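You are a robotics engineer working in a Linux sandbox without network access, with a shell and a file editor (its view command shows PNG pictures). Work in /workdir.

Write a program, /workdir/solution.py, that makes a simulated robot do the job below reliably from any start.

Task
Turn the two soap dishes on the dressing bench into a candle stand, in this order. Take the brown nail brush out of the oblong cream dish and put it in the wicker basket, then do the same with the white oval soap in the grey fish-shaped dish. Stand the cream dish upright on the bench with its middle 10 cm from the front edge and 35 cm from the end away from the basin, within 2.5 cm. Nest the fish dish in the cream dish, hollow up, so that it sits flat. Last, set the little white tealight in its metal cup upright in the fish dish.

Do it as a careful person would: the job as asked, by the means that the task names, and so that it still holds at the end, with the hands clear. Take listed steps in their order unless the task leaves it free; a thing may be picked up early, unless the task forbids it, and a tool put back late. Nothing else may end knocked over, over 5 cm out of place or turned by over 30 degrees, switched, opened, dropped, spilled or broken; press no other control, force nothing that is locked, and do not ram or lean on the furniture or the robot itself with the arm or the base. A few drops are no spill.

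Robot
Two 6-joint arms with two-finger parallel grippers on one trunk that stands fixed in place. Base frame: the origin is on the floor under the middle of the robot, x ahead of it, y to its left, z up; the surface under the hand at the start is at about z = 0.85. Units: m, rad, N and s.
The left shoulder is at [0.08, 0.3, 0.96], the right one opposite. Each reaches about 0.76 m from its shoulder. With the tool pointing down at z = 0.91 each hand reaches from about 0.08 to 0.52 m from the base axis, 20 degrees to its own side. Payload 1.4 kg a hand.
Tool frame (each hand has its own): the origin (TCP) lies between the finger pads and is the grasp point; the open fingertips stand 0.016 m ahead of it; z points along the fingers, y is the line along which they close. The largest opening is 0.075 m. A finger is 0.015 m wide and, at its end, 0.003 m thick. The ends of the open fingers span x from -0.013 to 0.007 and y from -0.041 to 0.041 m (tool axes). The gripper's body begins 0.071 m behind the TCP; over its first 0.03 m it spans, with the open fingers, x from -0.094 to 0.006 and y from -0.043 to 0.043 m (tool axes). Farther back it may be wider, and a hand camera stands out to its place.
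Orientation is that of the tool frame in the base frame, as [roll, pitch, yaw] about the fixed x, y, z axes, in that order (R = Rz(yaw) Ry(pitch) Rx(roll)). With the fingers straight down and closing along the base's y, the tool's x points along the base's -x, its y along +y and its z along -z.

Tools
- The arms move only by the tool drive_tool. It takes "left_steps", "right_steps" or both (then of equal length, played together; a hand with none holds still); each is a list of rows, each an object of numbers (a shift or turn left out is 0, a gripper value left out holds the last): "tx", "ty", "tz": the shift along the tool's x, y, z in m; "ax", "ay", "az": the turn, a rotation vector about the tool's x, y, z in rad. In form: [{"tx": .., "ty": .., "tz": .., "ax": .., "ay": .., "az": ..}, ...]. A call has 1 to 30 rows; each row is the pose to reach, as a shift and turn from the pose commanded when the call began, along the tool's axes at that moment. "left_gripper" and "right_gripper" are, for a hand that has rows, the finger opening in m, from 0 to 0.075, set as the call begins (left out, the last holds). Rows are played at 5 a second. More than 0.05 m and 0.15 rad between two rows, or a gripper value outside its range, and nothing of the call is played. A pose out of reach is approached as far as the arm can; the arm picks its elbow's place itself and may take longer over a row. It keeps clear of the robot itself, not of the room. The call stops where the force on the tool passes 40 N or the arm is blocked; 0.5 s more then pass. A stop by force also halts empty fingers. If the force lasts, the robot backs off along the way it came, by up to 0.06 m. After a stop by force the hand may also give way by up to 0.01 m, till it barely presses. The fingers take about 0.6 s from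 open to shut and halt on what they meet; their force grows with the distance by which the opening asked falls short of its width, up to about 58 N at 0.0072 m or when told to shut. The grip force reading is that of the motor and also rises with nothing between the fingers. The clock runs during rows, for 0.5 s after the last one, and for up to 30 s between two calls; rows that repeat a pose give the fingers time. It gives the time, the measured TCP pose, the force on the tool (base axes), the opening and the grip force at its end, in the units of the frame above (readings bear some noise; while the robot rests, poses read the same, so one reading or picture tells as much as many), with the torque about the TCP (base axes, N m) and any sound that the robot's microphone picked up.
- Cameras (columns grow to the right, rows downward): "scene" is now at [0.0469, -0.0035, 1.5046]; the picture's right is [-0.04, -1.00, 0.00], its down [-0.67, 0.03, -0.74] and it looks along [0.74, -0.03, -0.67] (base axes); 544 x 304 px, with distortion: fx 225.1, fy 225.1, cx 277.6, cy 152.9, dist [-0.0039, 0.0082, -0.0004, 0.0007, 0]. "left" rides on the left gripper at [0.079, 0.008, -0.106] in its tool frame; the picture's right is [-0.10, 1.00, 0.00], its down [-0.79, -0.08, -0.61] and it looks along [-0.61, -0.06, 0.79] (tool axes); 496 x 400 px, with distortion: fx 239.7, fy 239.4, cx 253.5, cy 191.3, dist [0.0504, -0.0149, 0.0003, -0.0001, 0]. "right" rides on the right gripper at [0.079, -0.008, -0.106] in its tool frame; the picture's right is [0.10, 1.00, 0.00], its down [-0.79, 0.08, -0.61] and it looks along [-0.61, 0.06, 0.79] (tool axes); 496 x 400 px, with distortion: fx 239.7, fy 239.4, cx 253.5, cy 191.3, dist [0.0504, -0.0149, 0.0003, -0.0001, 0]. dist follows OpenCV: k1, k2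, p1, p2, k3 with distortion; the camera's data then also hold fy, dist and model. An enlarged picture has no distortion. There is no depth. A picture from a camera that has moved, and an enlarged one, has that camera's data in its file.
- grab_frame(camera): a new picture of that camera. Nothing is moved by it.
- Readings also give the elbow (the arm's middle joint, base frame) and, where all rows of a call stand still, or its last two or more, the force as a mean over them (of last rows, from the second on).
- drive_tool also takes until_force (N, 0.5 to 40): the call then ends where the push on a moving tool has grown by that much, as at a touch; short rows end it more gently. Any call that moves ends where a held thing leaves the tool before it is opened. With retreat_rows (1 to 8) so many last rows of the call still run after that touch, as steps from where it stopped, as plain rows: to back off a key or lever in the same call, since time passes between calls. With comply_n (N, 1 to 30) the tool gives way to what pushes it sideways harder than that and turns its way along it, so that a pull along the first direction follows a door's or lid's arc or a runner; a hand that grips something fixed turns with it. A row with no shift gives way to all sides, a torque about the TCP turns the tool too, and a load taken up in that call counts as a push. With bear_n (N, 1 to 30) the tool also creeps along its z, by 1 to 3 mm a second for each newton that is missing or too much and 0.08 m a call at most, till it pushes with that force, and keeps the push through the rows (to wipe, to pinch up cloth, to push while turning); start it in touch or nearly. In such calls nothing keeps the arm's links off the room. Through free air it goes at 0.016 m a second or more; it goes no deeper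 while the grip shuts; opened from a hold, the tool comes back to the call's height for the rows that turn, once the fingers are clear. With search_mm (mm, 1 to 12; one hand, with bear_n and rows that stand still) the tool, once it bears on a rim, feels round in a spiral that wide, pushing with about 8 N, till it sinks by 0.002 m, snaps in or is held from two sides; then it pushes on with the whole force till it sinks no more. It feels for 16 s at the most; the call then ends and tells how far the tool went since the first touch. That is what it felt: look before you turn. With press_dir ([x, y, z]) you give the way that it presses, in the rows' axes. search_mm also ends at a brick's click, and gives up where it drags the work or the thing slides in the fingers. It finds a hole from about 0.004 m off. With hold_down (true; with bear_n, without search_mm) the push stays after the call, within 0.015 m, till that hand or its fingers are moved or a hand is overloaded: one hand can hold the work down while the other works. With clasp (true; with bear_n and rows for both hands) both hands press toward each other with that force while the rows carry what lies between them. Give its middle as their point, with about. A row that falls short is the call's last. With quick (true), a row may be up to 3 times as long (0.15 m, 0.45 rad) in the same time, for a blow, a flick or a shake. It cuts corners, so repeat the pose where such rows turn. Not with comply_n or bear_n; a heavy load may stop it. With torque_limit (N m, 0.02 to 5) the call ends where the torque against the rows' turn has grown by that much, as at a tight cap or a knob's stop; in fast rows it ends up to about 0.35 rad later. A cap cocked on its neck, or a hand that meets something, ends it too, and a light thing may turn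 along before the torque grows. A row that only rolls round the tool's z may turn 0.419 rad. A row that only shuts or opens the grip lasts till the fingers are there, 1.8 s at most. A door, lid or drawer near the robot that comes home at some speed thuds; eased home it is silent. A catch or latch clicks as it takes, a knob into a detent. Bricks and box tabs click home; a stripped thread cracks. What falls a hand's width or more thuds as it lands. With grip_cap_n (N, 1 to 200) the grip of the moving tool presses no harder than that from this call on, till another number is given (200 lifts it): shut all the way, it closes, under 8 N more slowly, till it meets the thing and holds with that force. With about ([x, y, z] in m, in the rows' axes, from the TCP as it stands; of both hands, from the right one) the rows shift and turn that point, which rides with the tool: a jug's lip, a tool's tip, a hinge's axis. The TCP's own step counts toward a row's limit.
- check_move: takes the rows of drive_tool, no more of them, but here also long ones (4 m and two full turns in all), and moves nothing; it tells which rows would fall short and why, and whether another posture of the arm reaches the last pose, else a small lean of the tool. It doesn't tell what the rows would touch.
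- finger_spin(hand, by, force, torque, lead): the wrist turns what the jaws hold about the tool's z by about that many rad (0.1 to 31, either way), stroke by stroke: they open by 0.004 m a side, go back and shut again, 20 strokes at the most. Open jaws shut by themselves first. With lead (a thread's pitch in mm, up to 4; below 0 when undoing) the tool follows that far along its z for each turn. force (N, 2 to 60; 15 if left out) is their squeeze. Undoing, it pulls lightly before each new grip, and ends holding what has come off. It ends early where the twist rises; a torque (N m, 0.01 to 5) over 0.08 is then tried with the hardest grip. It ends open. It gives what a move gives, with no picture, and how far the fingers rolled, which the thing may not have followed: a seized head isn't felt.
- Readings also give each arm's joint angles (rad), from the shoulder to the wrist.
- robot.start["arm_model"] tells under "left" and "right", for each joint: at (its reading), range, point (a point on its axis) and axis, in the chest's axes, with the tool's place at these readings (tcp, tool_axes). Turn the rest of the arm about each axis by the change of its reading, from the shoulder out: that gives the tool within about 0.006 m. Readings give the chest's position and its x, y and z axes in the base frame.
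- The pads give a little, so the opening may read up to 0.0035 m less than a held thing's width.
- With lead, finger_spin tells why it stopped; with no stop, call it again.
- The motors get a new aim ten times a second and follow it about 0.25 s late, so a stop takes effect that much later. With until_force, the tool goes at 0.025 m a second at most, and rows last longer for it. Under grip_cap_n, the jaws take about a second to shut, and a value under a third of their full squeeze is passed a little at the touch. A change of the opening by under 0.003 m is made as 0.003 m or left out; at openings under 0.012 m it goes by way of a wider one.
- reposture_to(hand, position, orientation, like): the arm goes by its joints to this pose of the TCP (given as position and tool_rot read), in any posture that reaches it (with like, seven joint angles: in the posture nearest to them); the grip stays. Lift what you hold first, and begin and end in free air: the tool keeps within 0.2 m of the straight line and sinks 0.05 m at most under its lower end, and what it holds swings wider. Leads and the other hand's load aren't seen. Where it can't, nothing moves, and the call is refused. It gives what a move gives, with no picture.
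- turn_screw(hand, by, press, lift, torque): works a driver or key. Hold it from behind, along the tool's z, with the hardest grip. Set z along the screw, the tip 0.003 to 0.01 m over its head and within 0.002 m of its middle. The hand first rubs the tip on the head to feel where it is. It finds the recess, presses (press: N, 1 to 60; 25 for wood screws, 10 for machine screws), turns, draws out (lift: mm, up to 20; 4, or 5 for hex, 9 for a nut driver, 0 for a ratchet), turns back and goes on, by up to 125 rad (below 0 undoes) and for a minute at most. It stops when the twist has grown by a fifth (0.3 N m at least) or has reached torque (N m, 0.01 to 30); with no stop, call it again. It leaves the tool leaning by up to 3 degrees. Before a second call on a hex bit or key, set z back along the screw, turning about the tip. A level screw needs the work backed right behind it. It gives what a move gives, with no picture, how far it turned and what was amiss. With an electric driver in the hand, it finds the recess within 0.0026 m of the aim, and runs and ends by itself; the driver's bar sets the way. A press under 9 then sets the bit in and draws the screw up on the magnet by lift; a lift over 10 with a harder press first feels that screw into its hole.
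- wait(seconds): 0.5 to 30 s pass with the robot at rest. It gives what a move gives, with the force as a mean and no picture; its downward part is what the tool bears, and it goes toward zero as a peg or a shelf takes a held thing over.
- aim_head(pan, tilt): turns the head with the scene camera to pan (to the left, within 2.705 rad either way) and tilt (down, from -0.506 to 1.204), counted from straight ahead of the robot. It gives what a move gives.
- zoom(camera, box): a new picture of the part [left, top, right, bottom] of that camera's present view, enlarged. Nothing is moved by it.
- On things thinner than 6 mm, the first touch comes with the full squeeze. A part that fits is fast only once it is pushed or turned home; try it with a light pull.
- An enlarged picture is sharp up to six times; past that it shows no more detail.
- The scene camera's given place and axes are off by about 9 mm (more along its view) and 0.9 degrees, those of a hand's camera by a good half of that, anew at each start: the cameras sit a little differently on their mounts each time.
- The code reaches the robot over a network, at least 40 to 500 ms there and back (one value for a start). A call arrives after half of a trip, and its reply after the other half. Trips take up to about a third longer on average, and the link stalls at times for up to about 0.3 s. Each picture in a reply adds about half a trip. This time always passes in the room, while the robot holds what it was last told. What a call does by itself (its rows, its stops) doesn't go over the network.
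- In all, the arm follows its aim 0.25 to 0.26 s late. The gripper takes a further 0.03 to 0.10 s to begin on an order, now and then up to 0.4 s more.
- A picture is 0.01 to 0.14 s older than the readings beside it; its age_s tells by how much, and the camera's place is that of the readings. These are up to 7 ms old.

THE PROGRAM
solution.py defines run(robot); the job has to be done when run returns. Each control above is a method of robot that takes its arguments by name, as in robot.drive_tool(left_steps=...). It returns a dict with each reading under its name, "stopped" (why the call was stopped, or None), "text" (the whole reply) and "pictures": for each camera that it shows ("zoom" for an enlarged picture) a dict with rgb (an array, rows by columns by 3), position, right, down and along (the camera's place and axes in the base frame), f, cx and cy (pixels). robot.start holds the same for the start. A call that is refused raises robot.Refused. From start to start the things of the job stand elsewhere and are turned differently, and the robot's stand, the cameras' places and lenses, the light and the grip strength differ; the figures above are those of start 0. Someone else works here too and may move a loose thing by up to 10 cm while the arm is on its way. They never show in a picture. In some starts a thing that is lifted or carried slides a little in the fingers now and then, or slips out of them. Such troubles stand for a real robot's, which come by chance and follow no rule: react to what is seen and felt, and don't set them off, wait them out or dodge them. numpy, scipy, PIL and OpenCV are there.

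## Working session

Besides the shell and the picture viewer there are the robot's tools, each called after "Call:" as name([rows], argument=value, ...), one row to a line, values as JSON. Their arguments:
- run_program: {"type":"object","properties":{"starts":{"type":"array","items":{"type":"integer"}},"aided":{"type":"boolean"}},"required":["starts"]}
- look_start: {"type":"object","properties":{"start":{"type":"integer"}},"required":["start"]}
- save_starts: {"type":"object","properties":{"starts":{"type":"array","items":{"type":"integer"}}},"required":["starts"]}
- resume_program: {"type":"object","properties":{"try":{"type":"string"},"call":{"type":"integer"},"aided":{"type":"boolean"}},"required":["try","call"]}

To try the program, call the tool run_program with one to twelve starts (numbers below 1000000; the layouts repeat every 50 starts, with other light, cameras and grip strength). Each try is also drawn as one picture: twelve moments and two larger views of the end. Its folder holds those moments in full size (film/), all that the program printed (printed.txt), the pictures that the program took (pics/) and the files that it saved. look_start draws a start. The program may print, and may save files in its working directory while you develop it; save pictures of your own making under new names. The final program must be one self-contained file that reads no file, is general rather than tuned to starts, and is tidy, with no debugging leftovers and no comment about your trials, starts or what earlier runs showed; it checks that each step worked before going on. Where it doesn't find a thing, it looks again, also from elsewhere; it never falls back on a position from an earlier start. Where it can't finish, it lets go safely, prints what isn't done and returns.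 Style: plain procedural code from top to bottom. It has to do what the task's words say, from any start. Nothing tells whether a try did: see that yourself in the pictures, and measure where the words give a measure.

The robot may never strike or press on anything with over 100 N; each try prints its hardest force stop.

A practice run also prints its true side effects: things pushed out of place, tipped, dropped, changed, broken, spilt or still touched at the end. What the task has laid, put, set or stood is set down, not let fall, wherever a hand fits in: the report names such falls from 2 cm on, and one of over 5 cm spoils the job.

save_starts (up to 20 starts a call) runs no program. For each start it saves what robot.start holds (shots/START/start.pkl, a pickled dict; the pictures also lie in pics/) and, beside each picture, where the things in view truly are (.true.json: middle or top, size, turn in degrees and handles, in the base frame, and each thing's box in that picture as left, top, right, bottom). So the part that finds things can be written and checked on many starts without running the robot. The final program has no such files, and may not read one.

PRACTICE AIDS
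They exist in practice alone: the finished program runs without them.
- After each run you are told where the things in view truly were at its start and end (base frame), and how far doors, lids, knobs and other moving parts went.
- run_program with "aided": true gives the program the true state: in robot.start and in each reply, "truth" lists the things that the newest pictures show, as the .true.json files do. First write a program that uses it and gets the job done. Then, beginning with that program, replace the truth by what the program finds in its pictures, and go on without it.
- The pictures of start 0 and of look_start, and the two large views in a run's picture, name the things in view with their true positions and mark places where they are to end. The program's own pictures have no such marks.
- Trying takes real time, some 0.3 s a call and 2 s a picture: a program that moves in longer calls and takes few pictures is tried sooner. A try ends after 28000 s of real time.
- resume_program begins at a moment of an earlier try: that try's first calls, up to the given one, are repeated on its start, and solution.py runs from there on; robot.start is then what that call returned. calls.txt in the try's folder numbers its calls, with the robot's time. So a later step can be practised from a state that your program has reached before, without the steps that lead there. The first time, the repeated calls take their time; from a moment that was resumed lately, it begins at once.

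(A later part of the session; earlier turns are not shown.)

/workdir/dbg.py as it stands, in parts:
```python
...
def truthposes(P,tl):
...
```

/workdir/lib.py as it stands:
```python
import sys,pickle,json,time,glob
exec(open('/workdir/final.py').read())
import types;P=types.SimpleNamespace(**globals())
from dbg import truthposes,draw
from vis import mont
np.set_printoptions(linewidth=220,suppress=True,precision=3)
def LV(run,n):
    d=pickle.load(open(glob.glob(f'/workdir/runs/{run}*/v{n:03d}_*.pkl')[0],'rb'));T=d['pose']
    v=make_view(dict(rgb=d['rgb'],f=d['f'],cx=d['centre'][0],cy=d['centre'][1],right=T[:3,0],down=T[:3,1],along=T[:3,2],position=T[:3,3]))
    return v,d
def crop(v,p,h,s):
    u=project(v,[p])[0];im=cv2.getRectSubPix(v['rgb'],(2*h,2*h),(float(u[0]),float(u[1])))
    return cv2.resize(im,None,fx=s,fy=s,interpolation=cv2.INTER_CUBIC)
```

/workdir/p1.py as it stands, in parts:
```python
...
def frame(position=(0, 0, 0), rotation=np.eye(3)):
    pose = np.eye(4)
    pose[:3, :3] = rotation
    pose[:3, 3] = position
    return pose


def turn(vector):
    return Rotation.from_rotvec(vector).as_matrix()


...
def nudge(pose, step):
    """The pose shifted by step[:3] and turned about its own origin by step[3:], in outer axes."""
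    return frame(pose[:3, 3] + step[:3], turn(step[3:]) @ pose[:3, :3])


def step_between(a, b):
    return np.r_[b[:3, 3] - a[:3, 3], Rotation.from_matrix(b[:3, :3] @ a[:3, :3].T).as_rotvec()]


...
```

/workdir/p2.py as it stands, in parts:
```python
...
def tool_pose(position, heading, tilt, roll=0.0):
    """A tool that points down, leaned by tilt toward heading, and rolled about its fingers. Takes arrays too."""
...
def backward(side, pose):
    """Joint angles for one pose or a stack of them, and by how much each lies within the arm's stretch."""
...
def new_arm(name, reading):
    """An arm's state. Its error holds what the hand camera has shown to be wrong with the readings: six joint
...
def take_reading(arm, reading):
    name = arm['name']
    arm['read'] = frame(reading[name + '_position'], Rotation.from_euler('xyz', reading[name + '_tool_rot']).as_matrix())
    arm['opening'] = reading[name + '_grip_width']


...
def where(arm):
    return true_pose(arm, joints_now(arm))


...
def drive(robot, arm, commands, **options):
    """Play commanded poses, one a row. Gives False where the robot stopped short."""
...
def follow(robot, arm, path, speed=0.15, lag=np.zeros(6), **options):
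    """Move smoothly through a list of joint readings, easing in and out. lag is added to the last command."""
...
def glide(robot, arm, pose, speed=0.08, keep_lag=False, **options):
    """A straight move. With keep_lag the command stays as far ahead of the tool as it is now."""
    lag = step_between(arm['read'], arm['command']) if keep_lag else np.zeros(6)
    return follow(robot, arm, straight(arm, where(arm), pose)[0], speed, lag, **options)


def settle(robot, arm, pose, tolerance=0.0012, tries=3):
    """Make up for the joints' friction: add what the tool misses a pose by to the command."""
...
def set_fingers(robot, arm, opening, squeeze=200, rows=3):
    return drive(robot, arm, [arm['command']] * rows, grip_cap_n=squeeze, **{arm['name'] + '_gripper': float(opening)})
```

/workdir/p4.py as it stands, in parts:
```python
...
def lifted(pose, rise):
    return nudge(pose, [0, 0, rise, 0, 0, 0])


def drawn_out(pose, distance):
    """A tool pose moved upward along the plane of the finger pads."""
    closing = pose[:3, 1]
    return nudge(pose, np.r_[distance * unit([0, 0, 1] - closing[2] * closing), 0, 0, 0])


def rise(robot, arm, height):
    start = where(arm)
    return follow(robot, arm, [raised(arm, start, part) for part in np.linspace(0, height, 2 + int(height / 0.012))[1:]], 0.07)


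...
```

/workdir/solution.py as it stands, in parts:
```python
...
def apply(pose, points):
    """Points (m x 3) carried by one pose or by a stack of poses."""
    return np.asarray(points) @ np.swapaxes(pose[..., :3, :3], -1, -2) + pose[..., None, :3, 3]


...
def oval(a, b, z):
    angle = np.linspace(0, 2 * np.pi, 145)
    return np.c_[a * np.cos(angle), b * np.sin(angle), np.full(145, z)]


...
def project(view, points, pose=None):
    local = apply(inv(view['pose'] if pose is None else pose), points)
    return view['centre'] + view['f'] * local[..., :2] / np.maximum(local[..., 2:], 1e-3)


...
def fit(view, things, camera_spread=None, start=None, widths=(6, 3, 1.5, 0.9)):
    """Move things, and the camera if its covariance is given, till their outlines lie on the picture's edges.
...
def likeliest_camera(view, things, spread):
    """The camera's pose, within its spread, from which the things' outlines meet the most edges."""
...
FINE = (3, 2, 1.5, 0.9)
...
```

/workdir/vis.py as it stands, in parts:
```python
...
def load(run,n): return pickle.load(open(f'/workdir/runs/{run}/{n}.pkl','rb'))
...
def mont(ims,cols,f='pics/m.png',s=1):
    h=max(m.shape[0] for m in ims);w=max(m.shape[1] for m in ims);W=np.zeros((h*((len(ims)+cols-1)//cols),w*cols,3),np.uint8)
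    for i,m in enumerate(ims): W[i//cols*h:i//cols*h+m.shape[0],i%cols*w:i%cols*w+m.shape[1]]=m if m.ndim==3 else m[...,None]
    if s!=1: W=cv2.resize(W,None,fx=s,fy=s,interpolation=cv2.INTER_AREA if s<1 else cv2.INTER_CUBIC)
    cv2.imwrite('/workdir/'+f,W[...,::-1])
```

View /workdir/pics/m.png

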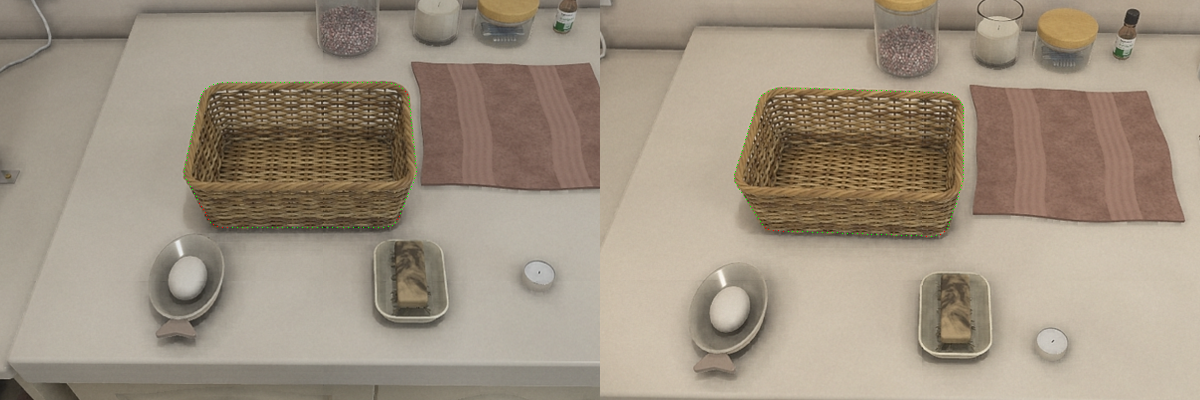

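```bash
cd /workdir; export OMP_NUM_THREADS=1 OPENBLAS_NUM_THREADS=1; python3 - <<'E'
from lib import *
im=np.full((4*220,6*200,3),255,np.uint8);i=0
for r in ['010_start14','010_start12']:
  D=pickle.load(open(f'runs/{r}/drives.pkl','rb'))
  for h in ['left','right']:
    for j in range(6):
        for k in (-1,0,1): cv2.line(im,(j*200+5,i*220+110-k*60),(j*200+195,i*220+110-k*60),(200,200,200))
        cv2.line(im,(j*200+100,i*220+5),(j*200+100,i*220+215),(200,200,200))
    for d in D:
        if d['name']!=h or not d['ok'] or d['k'].get('grip_cap_n'): continue
        c=np.r_[[d['c0']],d['cmd']];lag=np.degrees(c[-1]-d['q']);mv=np.degrees(d['q']-d['q0'])
        k=max(0,len(c)-5);last=np.degrees(c[-1]-c[k]) if len(c)>4 else mv
        for j in range(6): cv2.circle(im,(int(j*200+100+25*np.arcsinh(last[j]*2)),int(i*220+110-60*lag[j])),2,(255,0,0) if len(c)<=4 else (0,0,255),-1)
    i+=1
mont([im],1)
D=pickle.load(open(f'runs/010_start14/drives.pkl','rb'));np.set_printoptions(precision=2)
for d in D:
    if 106<d['n']<131: print(d['n'],len(d['cmd']),'dc',np.degrees(d['cmd'][-1]-d['c0']),'dq',np.degrees(d['q']-d['q0']),'lag',np.degrees(d['cmd'][-1]-d['q']))
E
```

```text
107 3 dc [0. 0. 0. 0. 0. 0.] dq [-0.02 -0.11  0.63 -0.41  0.01 -0.02] lag [ 0.08 -0.08 -0.45  0.21  0.06  0.13]
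108 6 dc [ -9.71   0.73   7.26 -10.8  -17.25   6.09] dq [ -9.54   0.22   6.26 -10.25 -16.94   5.79] lag [-0.09  0.42  0.54 -0.34 -0.25  0.43]
109 3 dc [ 0.01  0.73  1.85 -2.58  0.    0.01] dq [ 0.02  0.94  1.51 -2.08  0.04  0.26] lag [-0.1   0.21  0.89 -0.84 -0.29  0.18]
110 2 dc [-0.04  0.14  0.96 -0.95 -0.17  0.12] dq [ 0.01 -0.05  1.38 -1.27 -0.    0.01] lag [-0.15  0.4   0.47 -0.53 -0.46  0.29]
112 5 dc [ 1.11  1.97  3.11 -5.1  -0.15  1.7 ] dq [ 0.89  1.65  3.24 -5.3  -0.07  1.78] lag [ 0.07  0.72  0.34 -0.33 -0.53  0.21]
113 2 dc [ 0.23  0.1   0.16 -0.06 -0.02  0.05] dq [ 0.04  0.22  0.35 -0.19 -0.07  0.05] lag [ 0.26  0.61  0.15 -0.2  -0.49  0.2 ]
114 2 dc [ 0.17  0.01 -0.36  0.34  0.01 -0.02] dq [ 0.27 -0.    0.06 -0.1   0.05  0.28] lag [ 0.16  0.62 -0.27  0.25 -0.52 -0.09]
115 2 dc [-0.1   0.03 -0.45  0.48 -0.03 -0.3 ] dq [-0.04  0.07 -0.09  0.45 -0.3  -0.27] lag [ 0.1   0.57 -0.62  0.27 -0.26 -0.12]
116 3 dc [0. 0. 0. 0. 0. 0.] dq [ 0.03  0.04  0.   -0.04  0.18  0.02] lag [ 0.08  0.54 -0.62  0.31 -0.43 -0.15]
117 3 dc [-0.09 -2.1  -2.08  3.96  0.43  0.13] dq [ 0.01 -0.59 -1.64  3.64  0.67  0.01] lag [-0.02 -0.97 -1.06  0.62 -0.67 -0.02]
119 11 dc [ 24.43  -0.27 -11.73   0.47  -7.14  24.09] dq [ 24.2   -1.28 -11.93   1.91  -6.35  23.34] lag [ 0.21  0.04 -0.86 -0.82 -1.47  0.73]
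121 4 dc [-2.1  -0.45  6.91 -2.29 13.93 -2.92] dq [-1.68  0.05  6.29 -2.74 13.07 -2.04] lag [-0.22 -0.47 -0.24 -0.37 -0.61 -0.15]
122 3 dc [ 0.02  0.68  1.9  -2.58  0.01  0.02] dq [-0.09 -0.01  1.9  -2.56  0.11 -0.1 ] lag [-0.11  0.22 -0.24 -0.39 -0.71 -0.03]
123 2 dc [ 0.01  0.33 -0.47 -0.12 -0.4   0.06] dq [ 0.13  0.36 -0.05 -0.02  0.01  0.1 ] lag [-0.23  0.19 -0.66 -0.49 -1.12 -0.06]
124 2 dc [-0.12  0.08 -0.58  0.08 -0.43 -0.05] dq [-0.11  0.23 -0.36 -0.05 -0.18 -0.04] lag [-0.25  0.05 -0.88 -0.36 -1.37 -0.07]
126 4 dc [-0.53  2.    1.94 -3.46 -1.27 -0.73] dq [-0.41  1.79  0.95 -2.99 -1.19 -0.69] lag [-0.36  0.26  0.1  -0.83 -1.45 -0.11]
127 2 dc [-0.12  0.04  1.26 -0.86 -0.06 -0.07] dq [-0.32 -0.05  0.74 -1.2  -1.02 -0.09] lag [-0.17  0.34  0.63 -0.49 -0.5  -0.09]
128 2 dc [ 0.04 -0.04  0.83 -0.04  0.54 -0.05] dq [-0.03 -0.27  0.71 -0.83 -0.22 -0.03] lag [-0.09  0.58  0.74  0.29  0.26 -0.11]
129 2 dc [ 0.04  0.14  0.32  0.53  0.67 -0.04] dq [ 0.06 -0.08  0.32 -0.37 -0.01 -0.01] lag [-0.12  0.79  0.74  1.18  0.94 -0.14]
130 3 dc [0. 0. 0. 0. 0. 0.] dq [-0.08 -0.07 -0.1  -0.37 -1.46 -0.12] lag [-0.04  0.86  0.84  1.56  2.4  -0.02]
```

View /workdir/pics/m.png

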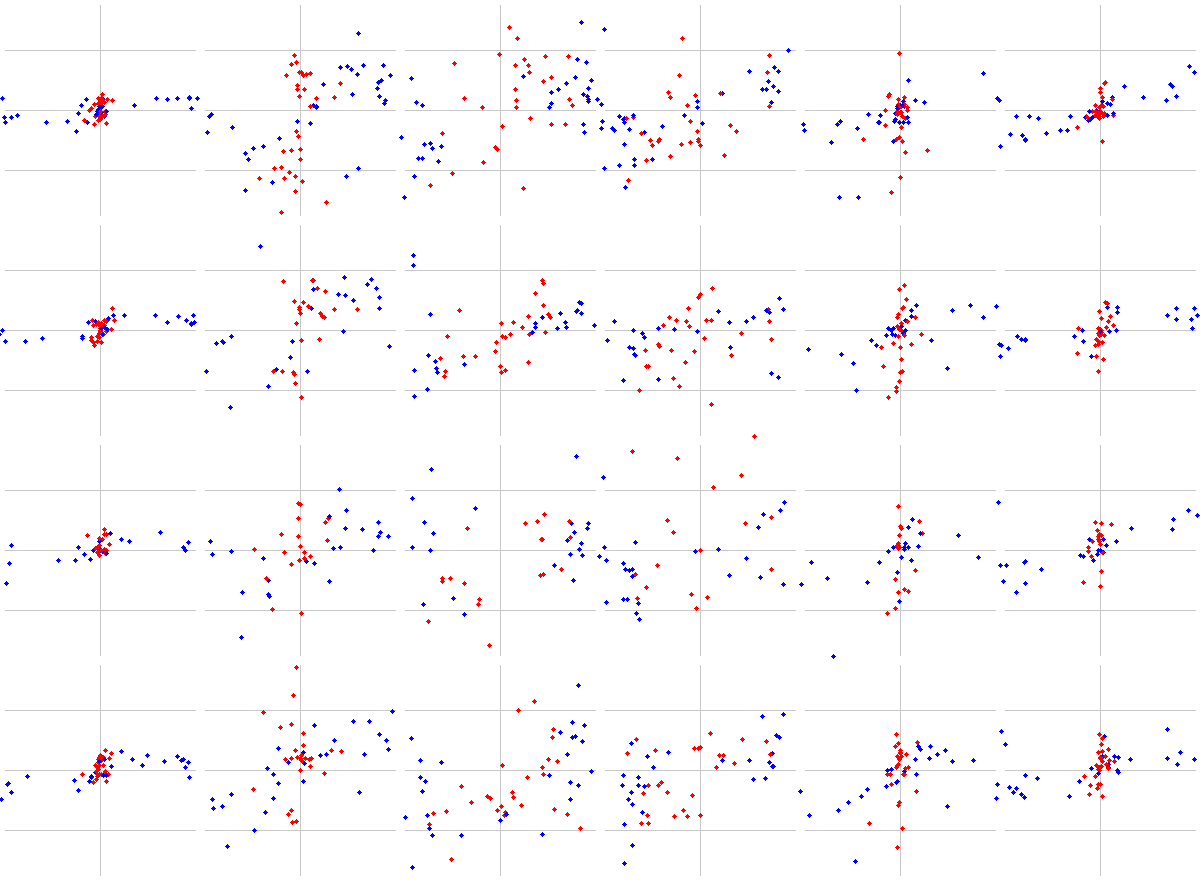

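```bash
cd /workdir; grep '     cre \[' runs/010_start14/log.txt | cut -c1-120 | tail -4; cat p1.py p2.py p3.py p4.py > solution.py; cat >> solution.py <<'E'
def run(robot):
    np.set_printoptions(precision=1,suppress=True)
    arm=new_arm('left',robot.start)
    def tr(tag):
        a=arm['read'];r=robot.grab_frame(camera='scene');take_reading(arm,r);T={(t['name'],'top' in t):t for t in r['truth']}
        f,c=T.get(('spa dish',True)),T[('soap dish',False)];ff=T[('fish soap dish',False)]
        top=f['top'] if f else np.array(ff['centre'])+[0.011,0,-0.011]
        print(tag,'tcp',arm['read'][:3,3]*1000,'creep',step_between(a,arm['read'])[:3]*1000,'lag',step_between(arm['read'],arm['command'])[:3]*1000,'fish',top,ff['tilt'],ff['yaw'],ff['foot_top_z'][0],'cream',c['centre'][:2],c['yaw'],c['tilt'])
        return np.array(top),np.array(c['centre'])
    for i in range(2):
        f,c=tr('hover');pose=nudge(arm['read'],np.r_[(c-f)[:2],0,0,0,0]);settle(robot,arm,pose,0.0006,4)
    for i in range(8):
        pose=lifted(pose,-0.003 if i<3 else -0.002);settle(robot,arm,pose,0.0007,3);f,c=tr(i)
        if f[2]<0.8645: break
    set_fingers(robot,arm,0.012);tr('open')
    glide(robot,arm,drawn_out(where(arm),0.02),0.03);tr('out');rise(robot,arm,0.03);tr('up')
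E
```

```text
[103 185/346]     cre [0.398, 0.063, 0.862] y177.0 t0 | fis [0.399, 0.2, 0.865] y180.0 t0 | bru [0.598, 0.151, 0.871] y-
[141 250/491]     cre [0.398, 0.065, 0.862] y179.0 t0 | fis [0.391, 0.066, 0.877] y178.0 t6 | bru [0.598, 0.151, 0.871] 
[165 295/577]     cre [0.398, 0.065, 0.862] y179.0 t0 | fis [0.391, 0.066, 0.877] y178.0 t6 | bru [0.598, 0.151, 0.871] 
[200 359/696]     cre [0.398, 0.065, 0.862] y179.0 t0 | fis [0.391, 0.066, 0.877] y179.0 t6 | bru [0.598, 0.151, 0.871] 
```

Call:
resume_program(try="010_start14", call=125, aided=true)

```text
start 14: the program crashed; ended at 225 s after 1 calls; force stops 0; side effects: spa dish is still touched; picture: runs/011_start14/film.png
truly, at the start (base frame, m): worn nail brush middle [0.41, -0.08, 0.876], turned 180.0 degrees; guest basket top [0.612, 0.088, 0.858], turned -92.0 degrees; guest soap middle [0.41, 0.2, 0.871], turned -180.0 degrees; soap dish middle [0.41, -0.08, 0.862], turned 180.0 degrees; dressing bench top top [0.69, -0.36, 0.85], turned -180.0 degrees; fish soap dish middle [0.399, 0.2, 0.865], turned 180.0 degrees; soap dish top [0.41, -0.08, 0.86], turned 180.0 degrees; tealight middle [0.416, -0.196, 0.858], turned -112.0 degrees; spa dish top [0.41, 0.2, 0.854], turned 180.0 degrees; guest basket middle [0.612, 0.088, 0.9], turned -92.0 degrees; bench top left drawer middle [0.524, 0.171, 0.634], slid to 0.0 (shut 0.0, open 0.43); face cloth middle [0.739, -0.266, 0.853], its own corners [[0.897, -0.111, 0.853], [0.595, -0.108, 0.853], [0.587, -0.412, 0.853], [0.889, -0.414, 0.853]], 100% lying open; hairbrush middle [0.7, -0.591, 0.87], turned -168.0 degrees
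truly, at the end (base frame, m): worn nail brush middle [0.598, 0.151, 0.871], turned -180.0 degrees; guest basket top [0.612, 0.088, 0.858], turned -92.0 degrees; guest soap middle [0.578, 0.05, 0.875], turned -173.0 degrees; soap dish middle [0.398, 0.063, 0.862], turned 177.0 degrees; dressing bench top top [0.69, -0.36, 0.85], turned -180.0 degrees; fish soap dish middle [0.386, 0.063, 0.893], turned 179.0 degrees; soap dish top [0.398, 0.063, 0.86], turned 177.0 degrees; tealight middle [0.416, -0.196, 0.858], turned -112.0 degrees; spa dish top [0.397, 0.063, 0.882], turned 179.0 degrees; guest basket middle [0.612, 0.088, 0.9], turned -92.0 degrees; bench top left drawer middle [0.524, 0.171, 0.634], slid to 0.0 (shut 0.0, open 0.43)
truly, parts that move: bench top left drawer slides from 0 (shut) to 430 (open) mm: 0 at the start, 0 to 0 on the way, 0 at the end; towel warmer door turns from 0 (shut) to 110 (open) degrees: 0 at the start, 0 to 0 on the way, 0 at the end; linen cupboard left door turns from 0 (shut) to 100 (open) degrees: 0 at the start, 0 to 0 on the way, 0 at the end
Traceback (most recent call last):
  File "solution.py", line 1072, in run
    f,c=tr('hover');pose=nudge(arm['read'],np.r_[(c-f)[:2],0,0,0,0]);settle(robot,arm,pose,0.0006,4)
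        ~~^^^^^^^^^
  File "solution.py", line 1066, in tr
    a=arm['read'];r=robot.grab_frame(camera='scene');take_reading(arm,r);T={(t['name'],'top' in t):t for t in r['truth']}
                                                     ~~~~~~~~~~~~^^^^^^^
  File "solution.py", line 459, in take_reading
    arm['read'] = frame(reading[name + '_position'], Rotation.from_euler('xyz', reading[name + '_tool_rot']).as_matrix())
                        ~~~~~~~^^^^^^^^^^^^^^^^^^^^
KeyError: 'left_position'
```

```bash
cd /workdir; sed -i "s/r=robot.grab_frame(camera='scene');take_reading(arm,r);/r=robot.grab_frame(camera='scene');take_reading(arm,robot.wait(seconds=0.5));/" solution.py
```

```text
(no output)
```

Call:
resume_program(try="010_start14", call=125, aided=true)

```text
start 14: the program ran to its end; ended at 273 s after 55 calls; force stops 0; side effects: none; picture: runs/012_start14/film.png
truly, at the start (base frame, m): worn nail brush middle [0.41, -0.08, 0.876], turned 180.0 degrees; guest basket top [0.612, 0.088, 0.858], turned -92.0 degrees; guest soap middle [0.41, 0.2, 0.871], turned -180.0 degrees; soap dish middle [0.41, -0.08, 0.862], turned 180.0 degrees; dressing bench top top [0.69, -0.36, 0.85], turned -180.0 degrees; fish soap dish middle [0.399, 0.2, 0.865], turned 180.0 degrees; soap dish top [0.41, -0.08, 0.86], turned 180.0 degrees; tealight middle [0.416, -0.196, 0.858], turned -112.0 degrees; spa dish top [0.41, 0.2, 0.854], turned 180.0 degrees; guest basket middle [0.612, 0.088, 0.9], turned -92.0 degrees; bench top left drawer middle [0.524, 0.171, 0.634], slid to 0.0 (shut 0.0, open 0.43); face cloth middle [0.739, -0.266, 0.853], its own corners [[0.897, -0.111, 0.853], [0.595, -0.108, 0.853], [0.587, -0.412, 0.853],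 [0.889, -0.414, 0.853]], 100% lying open; hairbrush middle [0.7, -0.591, 0.87], turned -168.0 degrees
truly, at the end (base frame, m): worn nail brush middle [0.598, 0.151, 0.871], turned -180.0 degrees; guest basket top [0.612, 0.088, 0.858], turned -92.0 degrees; guest soap middle [0.578, 0.05, 0.875], turned -173.0 degrees; soap dish middle [0.399, 0.065, 0.862], turned 177.0 degrees; dressing bench top top [0.69, -0.36, 0.85], turned -180.0 degrees; fish soap dish middle [0.392, 0.066, 0.876], turned 176.0 degrees; soap dish top [0.399, 0.065, 0.86], turned 177.0 degrees; tealight middle [0.416, -0.196, 0.858], turned -112.0 degrees; spa dish top [0.404, 0.066, 0.867], turned 176.0 degrees; guest basket middle [0.612, 0.088, 0.9], turned -92.0 degrees; bench top left drawer middle [0.524, 0.171, 0.634], slid to 0.0 (shut 0.0, open 0.43)
truly, parts that move: bench top left drawer slides from 0 (shut) to 430 (open) mm: 0 at the start, 0 to 0 on the way, 0 at the end
hover tcp [396.1 101.7 908.4] creep [0. 0. 0.] lag [0. 0. 0.] fish [0.397, 0.063, 0.882] 1 179.0 0.876 cream [0.398, 0.063] 177.0 0
hover tcp [397.7 101.7 908.6] creep [0.1 0.  0.1] lag [ 0.3 -0.  -0.9] fish [0.398, 0.063, 0.883] 1 178.0 0.876 cream [0.398, 0.063] 177.0 0
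0 tcp [398.9 101.2 905.2] creep [0. 0. 0.] lag [-3.   1.3 -3.7] fish [0.4, 0.062, 0.879] 2 178.0 0.873 cream [0.398, 0.063] 177.0 0
1 tcp [398.3 101.3 901.8] creep [0.1 0.  0. ] lag [-1.   0.3  0.1] fish [0.399, 0.063, 0.876] 1 178.0 0.87 cream [0.398, 0.063] 177.0 0
2 tcp [397.4 102.  898.7] creep [-0.8  0.5 -0.6] lag [-2.5  0.6 -1.5] fish [0.398, 0.063, 0.873] 1 178.0 0.867 cream [0.398, 0.063] 177.0 0
3 tcp [397.6 101.6 896.8] creep [0. 0. 0.] lag [-2.4  1.2  0.9] fish [0.399, 0.063, 0.871] 1 178.0 0.864 cream [0.398, 0.063] 177.0 0
4 tcp [398.2 102.  896.3] creep [ 0.   0.1 -0.1] lag [-3.2  0.8 -1.8] fish [0.399, 0.063, 0.87] 2 178.0 0.864 cream [0.398, 0.063] 177.0 0
5 tcp [397.6 101.6 894.5] creep [0.1 0.2 0. ] lag [-2.5  1.1 -5. ] fish [0.399, 0.063, 0.869] 1 178.0 0.862 cream [0.398, 0.063] 177.0 0
6 tcp [397.6 100.9 893.8] creep [ 0.4  0.5 -0.1] lag [ -3.3   2.  -12.1] fish [0.399, 0.063, 0.869] 1 178.0 0.862 cream [0.398, 0.063] 177.0 0
7 tcp [399.8 100.1 892.5] creep [0.1 0.  0.1] lag [ -9.2   7.5 -13.9] fish [0.401, 0.061, 0.868] 2 178.0 0.861 cream [0.399, 0.063] 176.0 0
open tcp [399.9  97.9 894. ] creep [0. 0. 0.] lag [ -9.3   9.7 -15.4] fish [0.402, 0.062, 0.867] 4 178.0 0.857 cream [0.399, 0.064] 176.0 0
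out tcp [402.  103.5 908.5] creep [0.1 0.  0.2] lag [-1.8  1.5  4.2] fish [0.404, 0.066, 0.867] 8 177.0 0.851 cream [0.399, 0.065] 177.0 0
up tcp [405.4 102.3 935.8] creep [0.1 0.  0.1] lag [-3.4  1.2  2.7] fish [0.404, 0.066, 0.867] 5 176.0 0.854 cream [0.399, 0.065] 177.0 0
```

```bash
cd /workdir; cat p1.py p2.py p3.py p4.py > solution.py; cat >> solution.py <<'E'
def run(robot):
    np.set_printoptions(precision=1,suppress=True)
    k=int(open('/workdir/cnt').read());open('/workdir/cnt','w').write(str(k+1))
    dx=[0,-0.003,0.0][k]
    arm=new_arm('left',robot.start);R=new_arm('right',robot.start)
    def tr(tag,say=True):
        r=robot.grab_frame(camera='scene');take_reading(arm,robot.wait(seconds=0.5));T={(t['name'],'top' in t):t for t in r['truth']}
        f,c=T.get(('spa dish',True)),T[('soap dish',False)];ff=T[('fish soap dish',False)]
        top=f['top'] if f else np.array(ff['centre'])+[0.011,0,-0.011]
        if say: print(tag,'tcp',arm['read'][:3,3]*1000,'lag',step_between(arm['read'],arm['command'])[:3]*1000,'fish',top,ff['centre'],ff['tilt'],ff['yaw'],'cream',c['centre'][:2])
        return np.array(top),np.array(c['centre'])
    def side(tag):
        if k: return
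        p=robot.zoom(camera='right',box=[150,75,350,236])['pictures']['zoom'];cv2.imwrite(tag+'.png',p['rgb'][...,::-1])
    if not k:
        follow(robot,R,[backward(-1,tool_pose((0.398,-0.06,1.0),1.57,0.96))[0]]);glide(robot,R,tool_pose((0.398,-0.04,0.907),1.57,0.98));side('s0')
    f,c=tr('hover',0);pose=nudge(arm['read'],np.r_[(c-f)[:2]+[dx,0],0,0,0,0]);settle(robot,arm,pose,0.0006,4)
    for dz in (0.004,0.004,0.003):
        pose=lifted(pose,-dz);settle(robot,arm,pose,0.0007,3)
    tr('low');side('s1')
    set_fingers(robot,arm,0.012);tr('open');side('s2')
    glide(robot,arm,drawn_out(where(arm),0.02),0.03);tr('out');rise(robot,arm,0.03);tr('up');side('s3')
E
echo 0 > cnt
```

```text
(no output)
```

Call:
resume_program(try="010_start14", call=125, aided=true)

```text
start 14: the program ran to its end; ended at 258 s after 31 calls; force stops 0; side effects: none; picture: runs/013_start14/film.png
truly, at the start (base frame, m): worn nail brush middle [0.41, -0.08, 0.876], turned 180.0 degrees; guest basket top [0.612, 0.088, 0.858], turned -92.0 degrees; guest soap middle [0.41, 0.2, 0.871], turned -180.0 degrees; soap dish middle [0.41, -0.08, 0.862], turned 180.0 degrees; dressing bench top top [0.69, -0.36, 0.85], turned -180.0 degrees; fish soap dish middle [0.399, 0.2, 0.865], turned 180.0 degrees; soap dish top [0.41, -0.08, 0.86], turned 180.0 degrees; tealight middle [0.416, -0.196, 0.858], turned -112.0 degrees; spa dish top [0.41, 0.2, 0.854], turned 180.0 degrees; guest basket middle [0.612, 0.088, 0.9], turned -92.0 degrees; bench top left drawer middle [0.524, 0.171, 0.634], slid to 0.0 (shut 0.0, open 0.43); face cloth middle [0.739, -0.266, 0.853], its own corners [[0.897, -0.111, 0.853], [0.595, -0.108, 0.853], [0.587, -0.412, 0.853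], [0.889, -0.414, 0.853]], 100% lying open; hairbrush middle [0.7, -0.591, 0.87], turned -168.0 degrees
truly, at the end (base frame, m): worn nail brush middle [0.598, 0.151, 0.871], turned -180.0 degrees; guest basket top [0.612, 0.088, 0.858], turned -92.0 degrees; guest soap middle [0.578, 0.05, 0.875], turned -173.0 degrees; soap dish middle [0.398, 0.063, 0.862], turned 177.0 degrees; dressing bench top top [0.69, -0.36, 0.85], turned -180.0 degrees; fish soap dish middle [0.392, 0.063, 0.877], turned 179.0 degrees; soap dish top [0.398, 0.063, 0.86], turned 177.0 degrees; tealight middle [0.416, -0.196, 0.858], turned -112.0 degrees; spa dish top [0.403, 0.064, 0.867], turned 179.0 degrees; guest basket middle [0.612, 0.088, 0.9], turned -92.0 degrees; bench top left drawer middle [0.524, 0.171, 0.634], slid to 0.0 (shut 0.0, open 0.43); face cloth middle [0.739, -0.266, 0.853], its own corners [[0.897, -0.111, 0.853], [0.595, -0.108, 0.853], [0.587, -0.412, 0.853], [0.889, -0.414, 0.853]], 100% lying open
truly, parts that move: bench top left drawer slides from 0 (shut) to 430 (open) mm: 0 at the start, 0 to 0 on the way, 0 at the end
low tcp [397.8 101.6 897. ] lag [-4.   0.6 -5.6] fish [0.399, 0.064, 0.871] [0.389, 0.064, 0.882] 2 179.0 cream [0.398, 0.063]
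open tcp [396.8 100.1 897.2] lag [-3.   2.1 -5.8] fish [0.403, 0.064, 0.867] [0.392, 0.064, 0.876] 5 179.0 cream [0.398, 0.063]
out tcp [399.  104.2 913.3] lag [-2.   2.6  2.7] fish [0.403, 0.064, 0.867] [0.391, 0.063, 0.877] 6 179.0 cream [0.398, 0.063]
up tcp [401.4 102.1 941.2] lag [-2.4  2.1  2.1] fish [0.403, 0.064, 0.867] [0.392, 0.063, 0.877] 6 179.0 cream [0.398, 0.063]
```

```bash
cd /workdir; python3 -c "
from vis import *
mont([cv2.imread(f'runs/013_start14/s{i}.png')[...,::-1] for i in range(4)],2)"
```

```text
(no output)
```

View /workdir/pics/m.png

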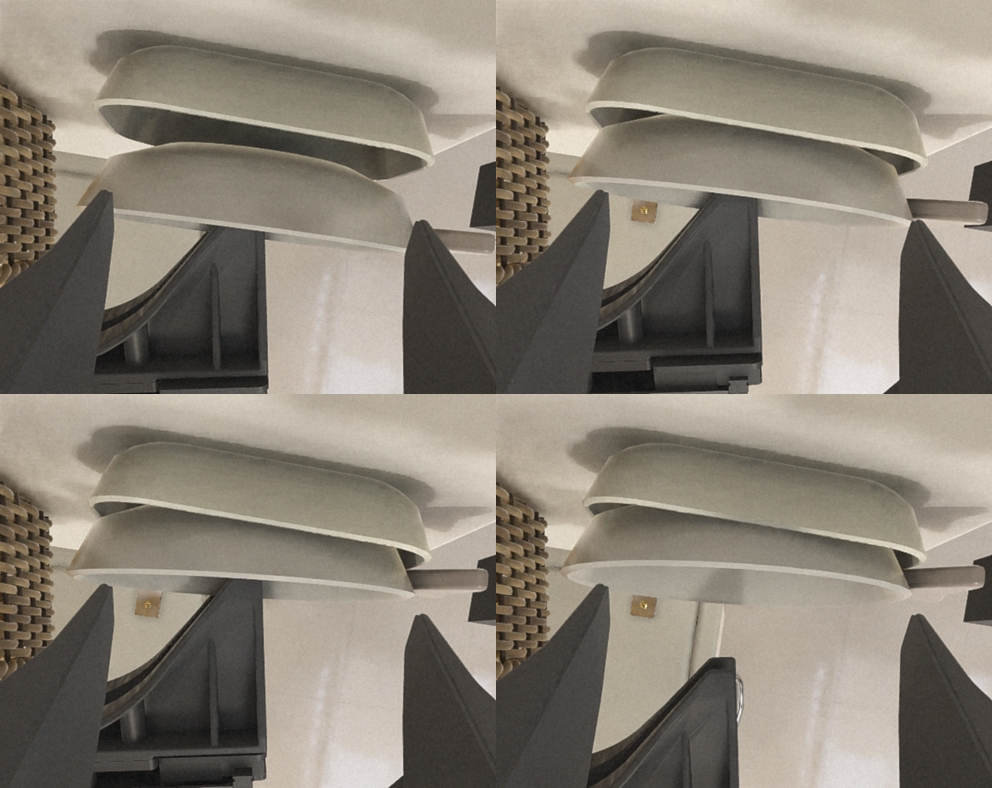

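```bash
cd /workdir; sed -i 's/dx=\[0,-0.003,0.0\]\[k\]/dx=[0,-0.004,-0.008][k]/; s/for dz in (0.004,0.004,0.003):/for dz in (0.004,0.004,0.003,0.003,0.003):/' solution.py; export OMP_NUM_THREADS=1 OPENBLAS_NUM_THREADS=1; python3 - <<'E'
from lib import *
ims=[]
for r,n in [('010_start14',103),('010_start14',106),('010_start0',9),('009',83)]:
    v,d=LV(r,n);W=truthposes(P,d['truth'])
    if len(W)<5: W={**truthposes(P,LV(r,103 if '14' in r else 80)[1]['truth']),**W}
    th=[(k,W[k],np.zeros(6)) for k in ['cream','tealight','basket','fish'] if k in W]
    S=np.diag(np.repeat([.015,.02],3)**2);cam=likeliest_camera(v,th,S);p,m,_=fit(v,th,S,[cam]+[t[1] for t in th],FINE);print(m)
    g=(np.arange(500)-250)*0.0004;pts=np.dstack(np.meshgrid(-g,-g,[0.029],indexing='ij'));u=project(v,apply(W['fish'],pts),p[0]).astype(np.float32)
    im=cv2.remap(v['rgb'],u,None,cv2.INTER_CUBIC);im=np.clip((im-im.mean())*2+128,0,255).astype(np.uint8)
    for q in oval(0.0668,0.0445,0)[::3]: cv2.circle(im,(int(250-q[1]/.0004),int(250-q[0]/.0004)),1,(255,0,0),-1)
    cv2.circle(im,(250,250),2,(255,0,0),-1);ims.append(im[40:,100:400])
mont(ims,4)
E
```

```text
[(np.float64(0.8313577265655723), np.float64(1.0)), (np.float64(0.9681525531817472), np.float64(1.0)), (np.float64(0.7954524970398206), np.float64(1.0)), (np.float64(0.6782455457331263), np.float64(1.0))]
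[(np.float64(0.5570056075019152), np.float64(0.6875)), (np.float64(0.0), np.float64(0.0)), (np.float64(0.47929294443121734), np.float64(0.49375)), (np.float64(0.6125705897672176), np.float64(0.9295774647887324))]
[(np.float64(0.8951670059093936), np.float64(1.0)), (np.float64(0.9647399908470804), np.float64(1.0)), (np.float64(0.8112735477397367), np.float64(1.0)), (np.float64(0.752906969282742), np.float64(1.0))]
[(np.float64(0.41920132006204), np.float64(0.4861111111111111)), (np.float64(0.4574585186140734), np.float64(1.0)), (np.float64(0.5930936947938462), np.float64(0.4)), (np.float64(0.6838048092014397), np.float64(1.0))]
```

Call:
resume_program(try="010_start14", call=125, aided=true)

```text
start 14: the program ran to its end; ended at 256 s after 32 calls; force stops 0; side effects: none; picture: runs/014_start14/film.png
truly, at the start (base frame, m): worn nail brush middle [0.41, -0.08, 0.876], turned 180.0 degrees; guest basket top [0.612, 0.088, 0.858], turned -92.0 degrees; guest soap middle [0.41, 0.2, 0.871], turned -180.0 degrees; soap dish middle [0.41, -0.08, 0.862], turned 180.0 degrees; dressing bench top top [0.69, -0.36, 0.85], turned -180.0 degrees; fish soap dish middle [0.399, 0.2, 0.865], turned 180.0 degrees; soap dish top [0.41, -0.08, 0.86], turned 180.0 degrees; tealight middle [0.416, -0.196, 0.858], turned -112.0 degrees; spa dish top [0.41, 0.2, 0.854], turned 180.0 degrees; guest basket middle [0.612, 0.088, 0.9], turned -92.0 degrees; bench top left drawer middle [0.524, 0.171, 0.634], slid to 0.0 (shut 0.0, open 0.43); face cloth middle [0.739, -0.266, 0.853], its own corners [[0.897, -0.111, 0.853], [0.595, -0.108, 0.853], [0.587, -0.412, 0.853], [0.889, -0.414, 0.853]], 100% lying open; hairbrush middle [0.7, -0.591, 0.87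], turned -168.0 degrees
truly, at the end (base frame, m): worn nail brush middle [0.598, 0.151, 0.871], turned -180.0 degrees; guest basket top [0.612, 0.088, 0.858], turned -92.0 degrees; guest soap middle [0.578, 0.05, 0.875], turned -173.0 degrees; soap dish middle [0.398, 0.063, 0.862], turned 178.0 degrees; dressing bench top top [0.69, -0.36, 0.85], turned -180.0 degrees; fish soap dish middle [0.383, 0.062, 0.878], turned 179.0 degrees; soap dish top [0.398, 0.063, 0.86], turned 178.0 degrees; tealight middle [0.416, -0.196, 0.858], turned -112.0 degrees; spa dish top [0.393, 0.062, 0.867], turned 179.0 degrees; guest basket middle [0.612, 0.088, 0.9], turned -92.0 degrees; bench top left drawer middle [0.524, 0.171, 0.634], slid to 0.0 (shut 0.0, open 0.43)
truly, parts that move: bench top left drawer slides from 0 (shut) to 430 (open) mm: 0 at the start, 0 to 0 on the way, 0 at the end
low tcp [394.4 100.6 896.2] lag [-11.2   9.4 -15.8] fish [0.396, 0.062, 0.872] [0.385, 0.062, 0.882] 1 179.0 cream [0.398, 0.063]
open tcp [394.6 100.3 896.7] lag [-11.4   9.7 -16.3] fish [0.393, 0.062, 0.867] [0.383, 0.062, 0.878] 5 179.0 cream [0.398, 0.063]
out tcp [397.  104.  912.9] lag [-2.2  3.2  2.6] fish [0.393, 0.062, 0.867] [0.383, 0.062, 0.878] 5 179.0 cream [0.398, 0.063]
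up tcp [399.6 101.6 941.4] lag [-2.6  2.4  1.5] fish [0.393, 0.062, 0.867] [0.383, 0.062, 0.878] 5 179.0 cream [0.398, 0.063]
```

View /workdir/pics/m.png

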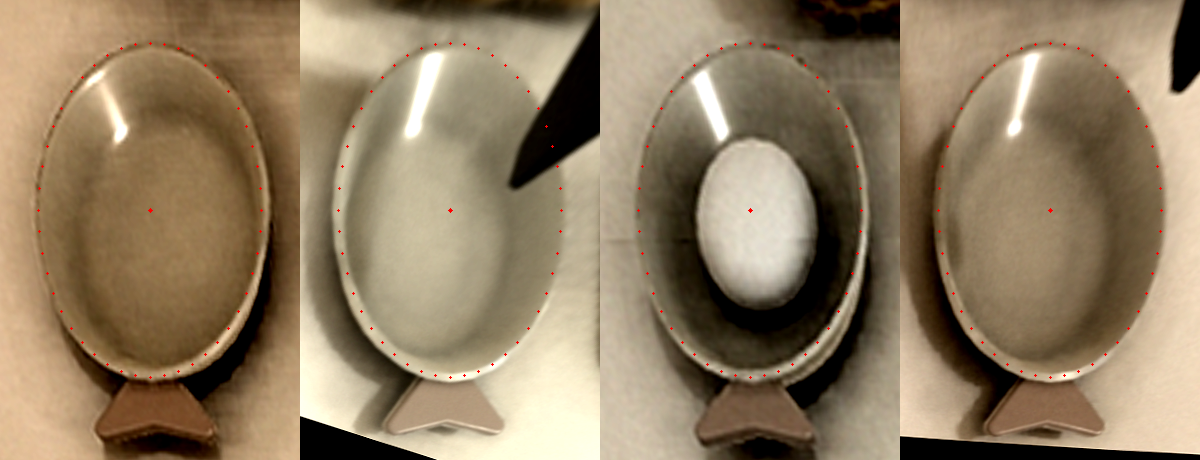

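```bash
cd /workdir; tail -14 runs/013_start14/calls.txt | tr '\n' ';'; cat p1.py p2.py p3.py p4.py > solution.py; cat >> solution.py <<'E'
def run(robot):
    np.set_printoptions(precision=1,suppress=True)
    arm=new_arm('left',robot.start)
    def tr(tag,say=True):
        r=robot.grab_frame(camera='scene');take_reading(arm,robot.wait(seconds=0.5));T={(t['name'],'top' in t):t for t in r['truth']}
        f,c=T.get(('spa dish',True)),T[('soap dish',False)];ff=T[('fish soap dish',False)]
        top=np.array(f['top']);c0=np.array(c['centre'])
        if say: print(tag,'lag',step_between(arm['read'],arm['command'])[:3]*1000,'off',(top-c0)[:2]*1000,'z',top[2],ff['centre'][2],'tilt',ff['tilt'],'yaw',(ff['yaw']-c['yaw']+180)%360-180)
        return top,c0,np.radians((ff['yaw']-c['yaw']+180)%360-180)
    f,c,y=tr('hover',0);H=arm['read'].copy();pivot=H[:3,3]+[0,-0.043,0]
    def about(T,p,v): return frame(p,turn(v))@frame(-p)@T
    def lower(pose):
        for i in range(9):
            pose=lifted(pose,-0.0015);settle(robot,arm,pose,0.0007,2)
            if arm['read'][2,3]-pose[2,3]>0.0012: break
        arm['command']=arm['command'];drive(robot,arm,[nudge(arm['read'],0.4*step_between(arm['read'],arm['command']))]*2)
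    pose=nudge(arm['read'],np.r_[(c-f)[:2]+[-0.001,0],-0.007,0,0,0]);settle(robot,arm,pose,0.0006,4);lower(pose);tr('low')
    set_fingers(robot,arm,0.012);tr('open')
    for dyaw,dp in [(0,None),(0.3,None),(0.25,None),(0.3,None)]:
        f,c,y=tr('',0);set_fingers(robot,arm,0,40);off=(f-c)[0]
        pivot=arm['read'][:3,3]-turn([0,0,y])@[0,0.043,0]
        pose=about(lifted(arm['read'],0.007),pivot+[0,0,0.04],[0,off/0.057,dyaw]);glide(robot,arm,pose,0.03);settle(robot,arm,pose,0.0007,3)
        f,c,y=tr('',0);pose=nudge(arm['read'],np.r_[(c-f)[:2],0,0,0,0]);settle(robot,arm,pose,0.0006,4);lower(pose);tr('low')
        set_fingers(robot,arm,0.012);tr('open')
E
```

```text
143 247.9 s grab_frame;144 249.1 s wait;145 249.2 s zoom;146 250.7 s drive_tool;147 250.7 s grab_frame;148 251.9 s wait;149 252.0 s zoom;150 253.9 s drive_tool;151 254.0 s grab_frame;152 255.1 s wait;153 256.6 s drive_tool;154 256.7 s grab_frame;155 257.8 s wait;156 257.9 s zoom;
```

Call:
resume_program(try="010_start14", call=125, aided=true)

```text
start 14: the program ran to its end; ended at 337 s after 121 calls; force stops 0; side effects: none; picture: runs/015_start14/film.png
truly, at the start (base frame, m): worn nail brush middle [0.41, -0.08, 0.876], turned 180.0 degrees; guest basket top [0.612, 0.088, 0.858], turned -92.0 degrees; guest soap middle [0.41, 0.2, 0.871], turned -180.0 degrees; soap dish middle [0.41, -0.08, 0.862], turned 180.0 degrees; dressing bench top top [0.69, -0.36, 0.85], turned -180.0 degrees; fish soap dish middle [0.399, 0.2, 0.865], turned 180.0 degrees; soap dish top [0.41, -0.08, 0.86], turned 180.0 degrees; tealight middle [0.416, -0.196, 0.858], turned -112.0 degrees; spa dish top [0.41, 0.2, 0.854], turned 180.0 degrees; guest basket middle [0.612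, 0.088, 0.9], turned -92.0 degrees; bench top left drawer middle [0.524, 0.171, 0.634], slid to 0.0 (shut 0.0, open 0.43); face cloth middle [0.739, -0.266, 0.853], its own corners [[0.897, -0.111, 0.853], [0.595, -0.108, 0.853], [0.587, -0.412, 0.853], [0.889, -0.414, 0.853]], 100% lying open; hairbrush middle [0.7, -0.591, 0.87], turned -168.0 degrees
truly, at the end (base frame, m): worn nail brush middle [0.598, 0.151, 0.871], turned -180.0 degrees; guest basket top [0.612, 0.088, 0.858], turned -92.0 degrees; guest soap middle [0.578, 0.05, 0.875], turned -173.0 degrees; soap dish middle [0.398, 0.058, 0.862], turned -180.0 degrees; dressing bench top top [0.69, -0.36, 0.85], turned -180.0 degrees; fish soap dish middle [0.389, 0.052, 0.878], turned -166.0 degrees; soap dish top [0.398, 0.058, 0.86], turned -180.0 degrees; tealight middle [0.416, -0.196, 0.858], turned -112.0 degrees; spa dish top [0.401, 0.053, 0.868], turned -166.0 degrees; guest basket middle [0.612, 0.088, 0.9], turned -92.0 degrees; bench top left drawer middle [0.524, 0.171, 0.634], slid to 0.0 (shut 0.0, open 0.43)
truly, parts that move: bench top left drawer slides from 0 (shut) to 430 (open) mm: 0 at the start, 0 to 0 on the way, 0 at the end
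low lag [-2.1  2.3 -1.4] off [-1. -1.] z 0.871 0.882 tilt 1 yaw 2.0
open lag [-2.2  2.8 -1.5] off [ 0. -1.] z 0.869 0.88 tilt 1 yaw 2.0
low lag [-1.1  0.3 -0.7] off [ 1. -1.] z 0.874 0.885 tilt 1 yaw 1.0
open lag [-1.1  1.7 -1.6] off [6. 0.] z 0.867 0.877 tilt 5 yaw 1.0
low lag [-0.7 -1.  -0.9] off [ 0. -1.] z 0.874 0.885 tilt 1 yaw 17.0
open lag [-1.4  0.5 -2.9] off [ 3. -5.] z 0.868 0.878 tilt 9 yaw 14.0
low lag [-1.6  2.1 -2. ] off [ 3. -5.] z 0.868 0.878 tilt 9 yaw 14.0
open lag [-1.7  2.3 -2.1] off [ 3. -5.] z 0.868 0.878 tilt 9 yaw 14.0
low lag [-3.1  2.8 -4.1] off [ 3. -5.] z 0.868 0.878 tilt 9 yaw 14.0
open lag [-3.1  2.7 -4.3] off [ 3. -5.] z 0.868 0.878 tilt 9 yaw 14.0
```

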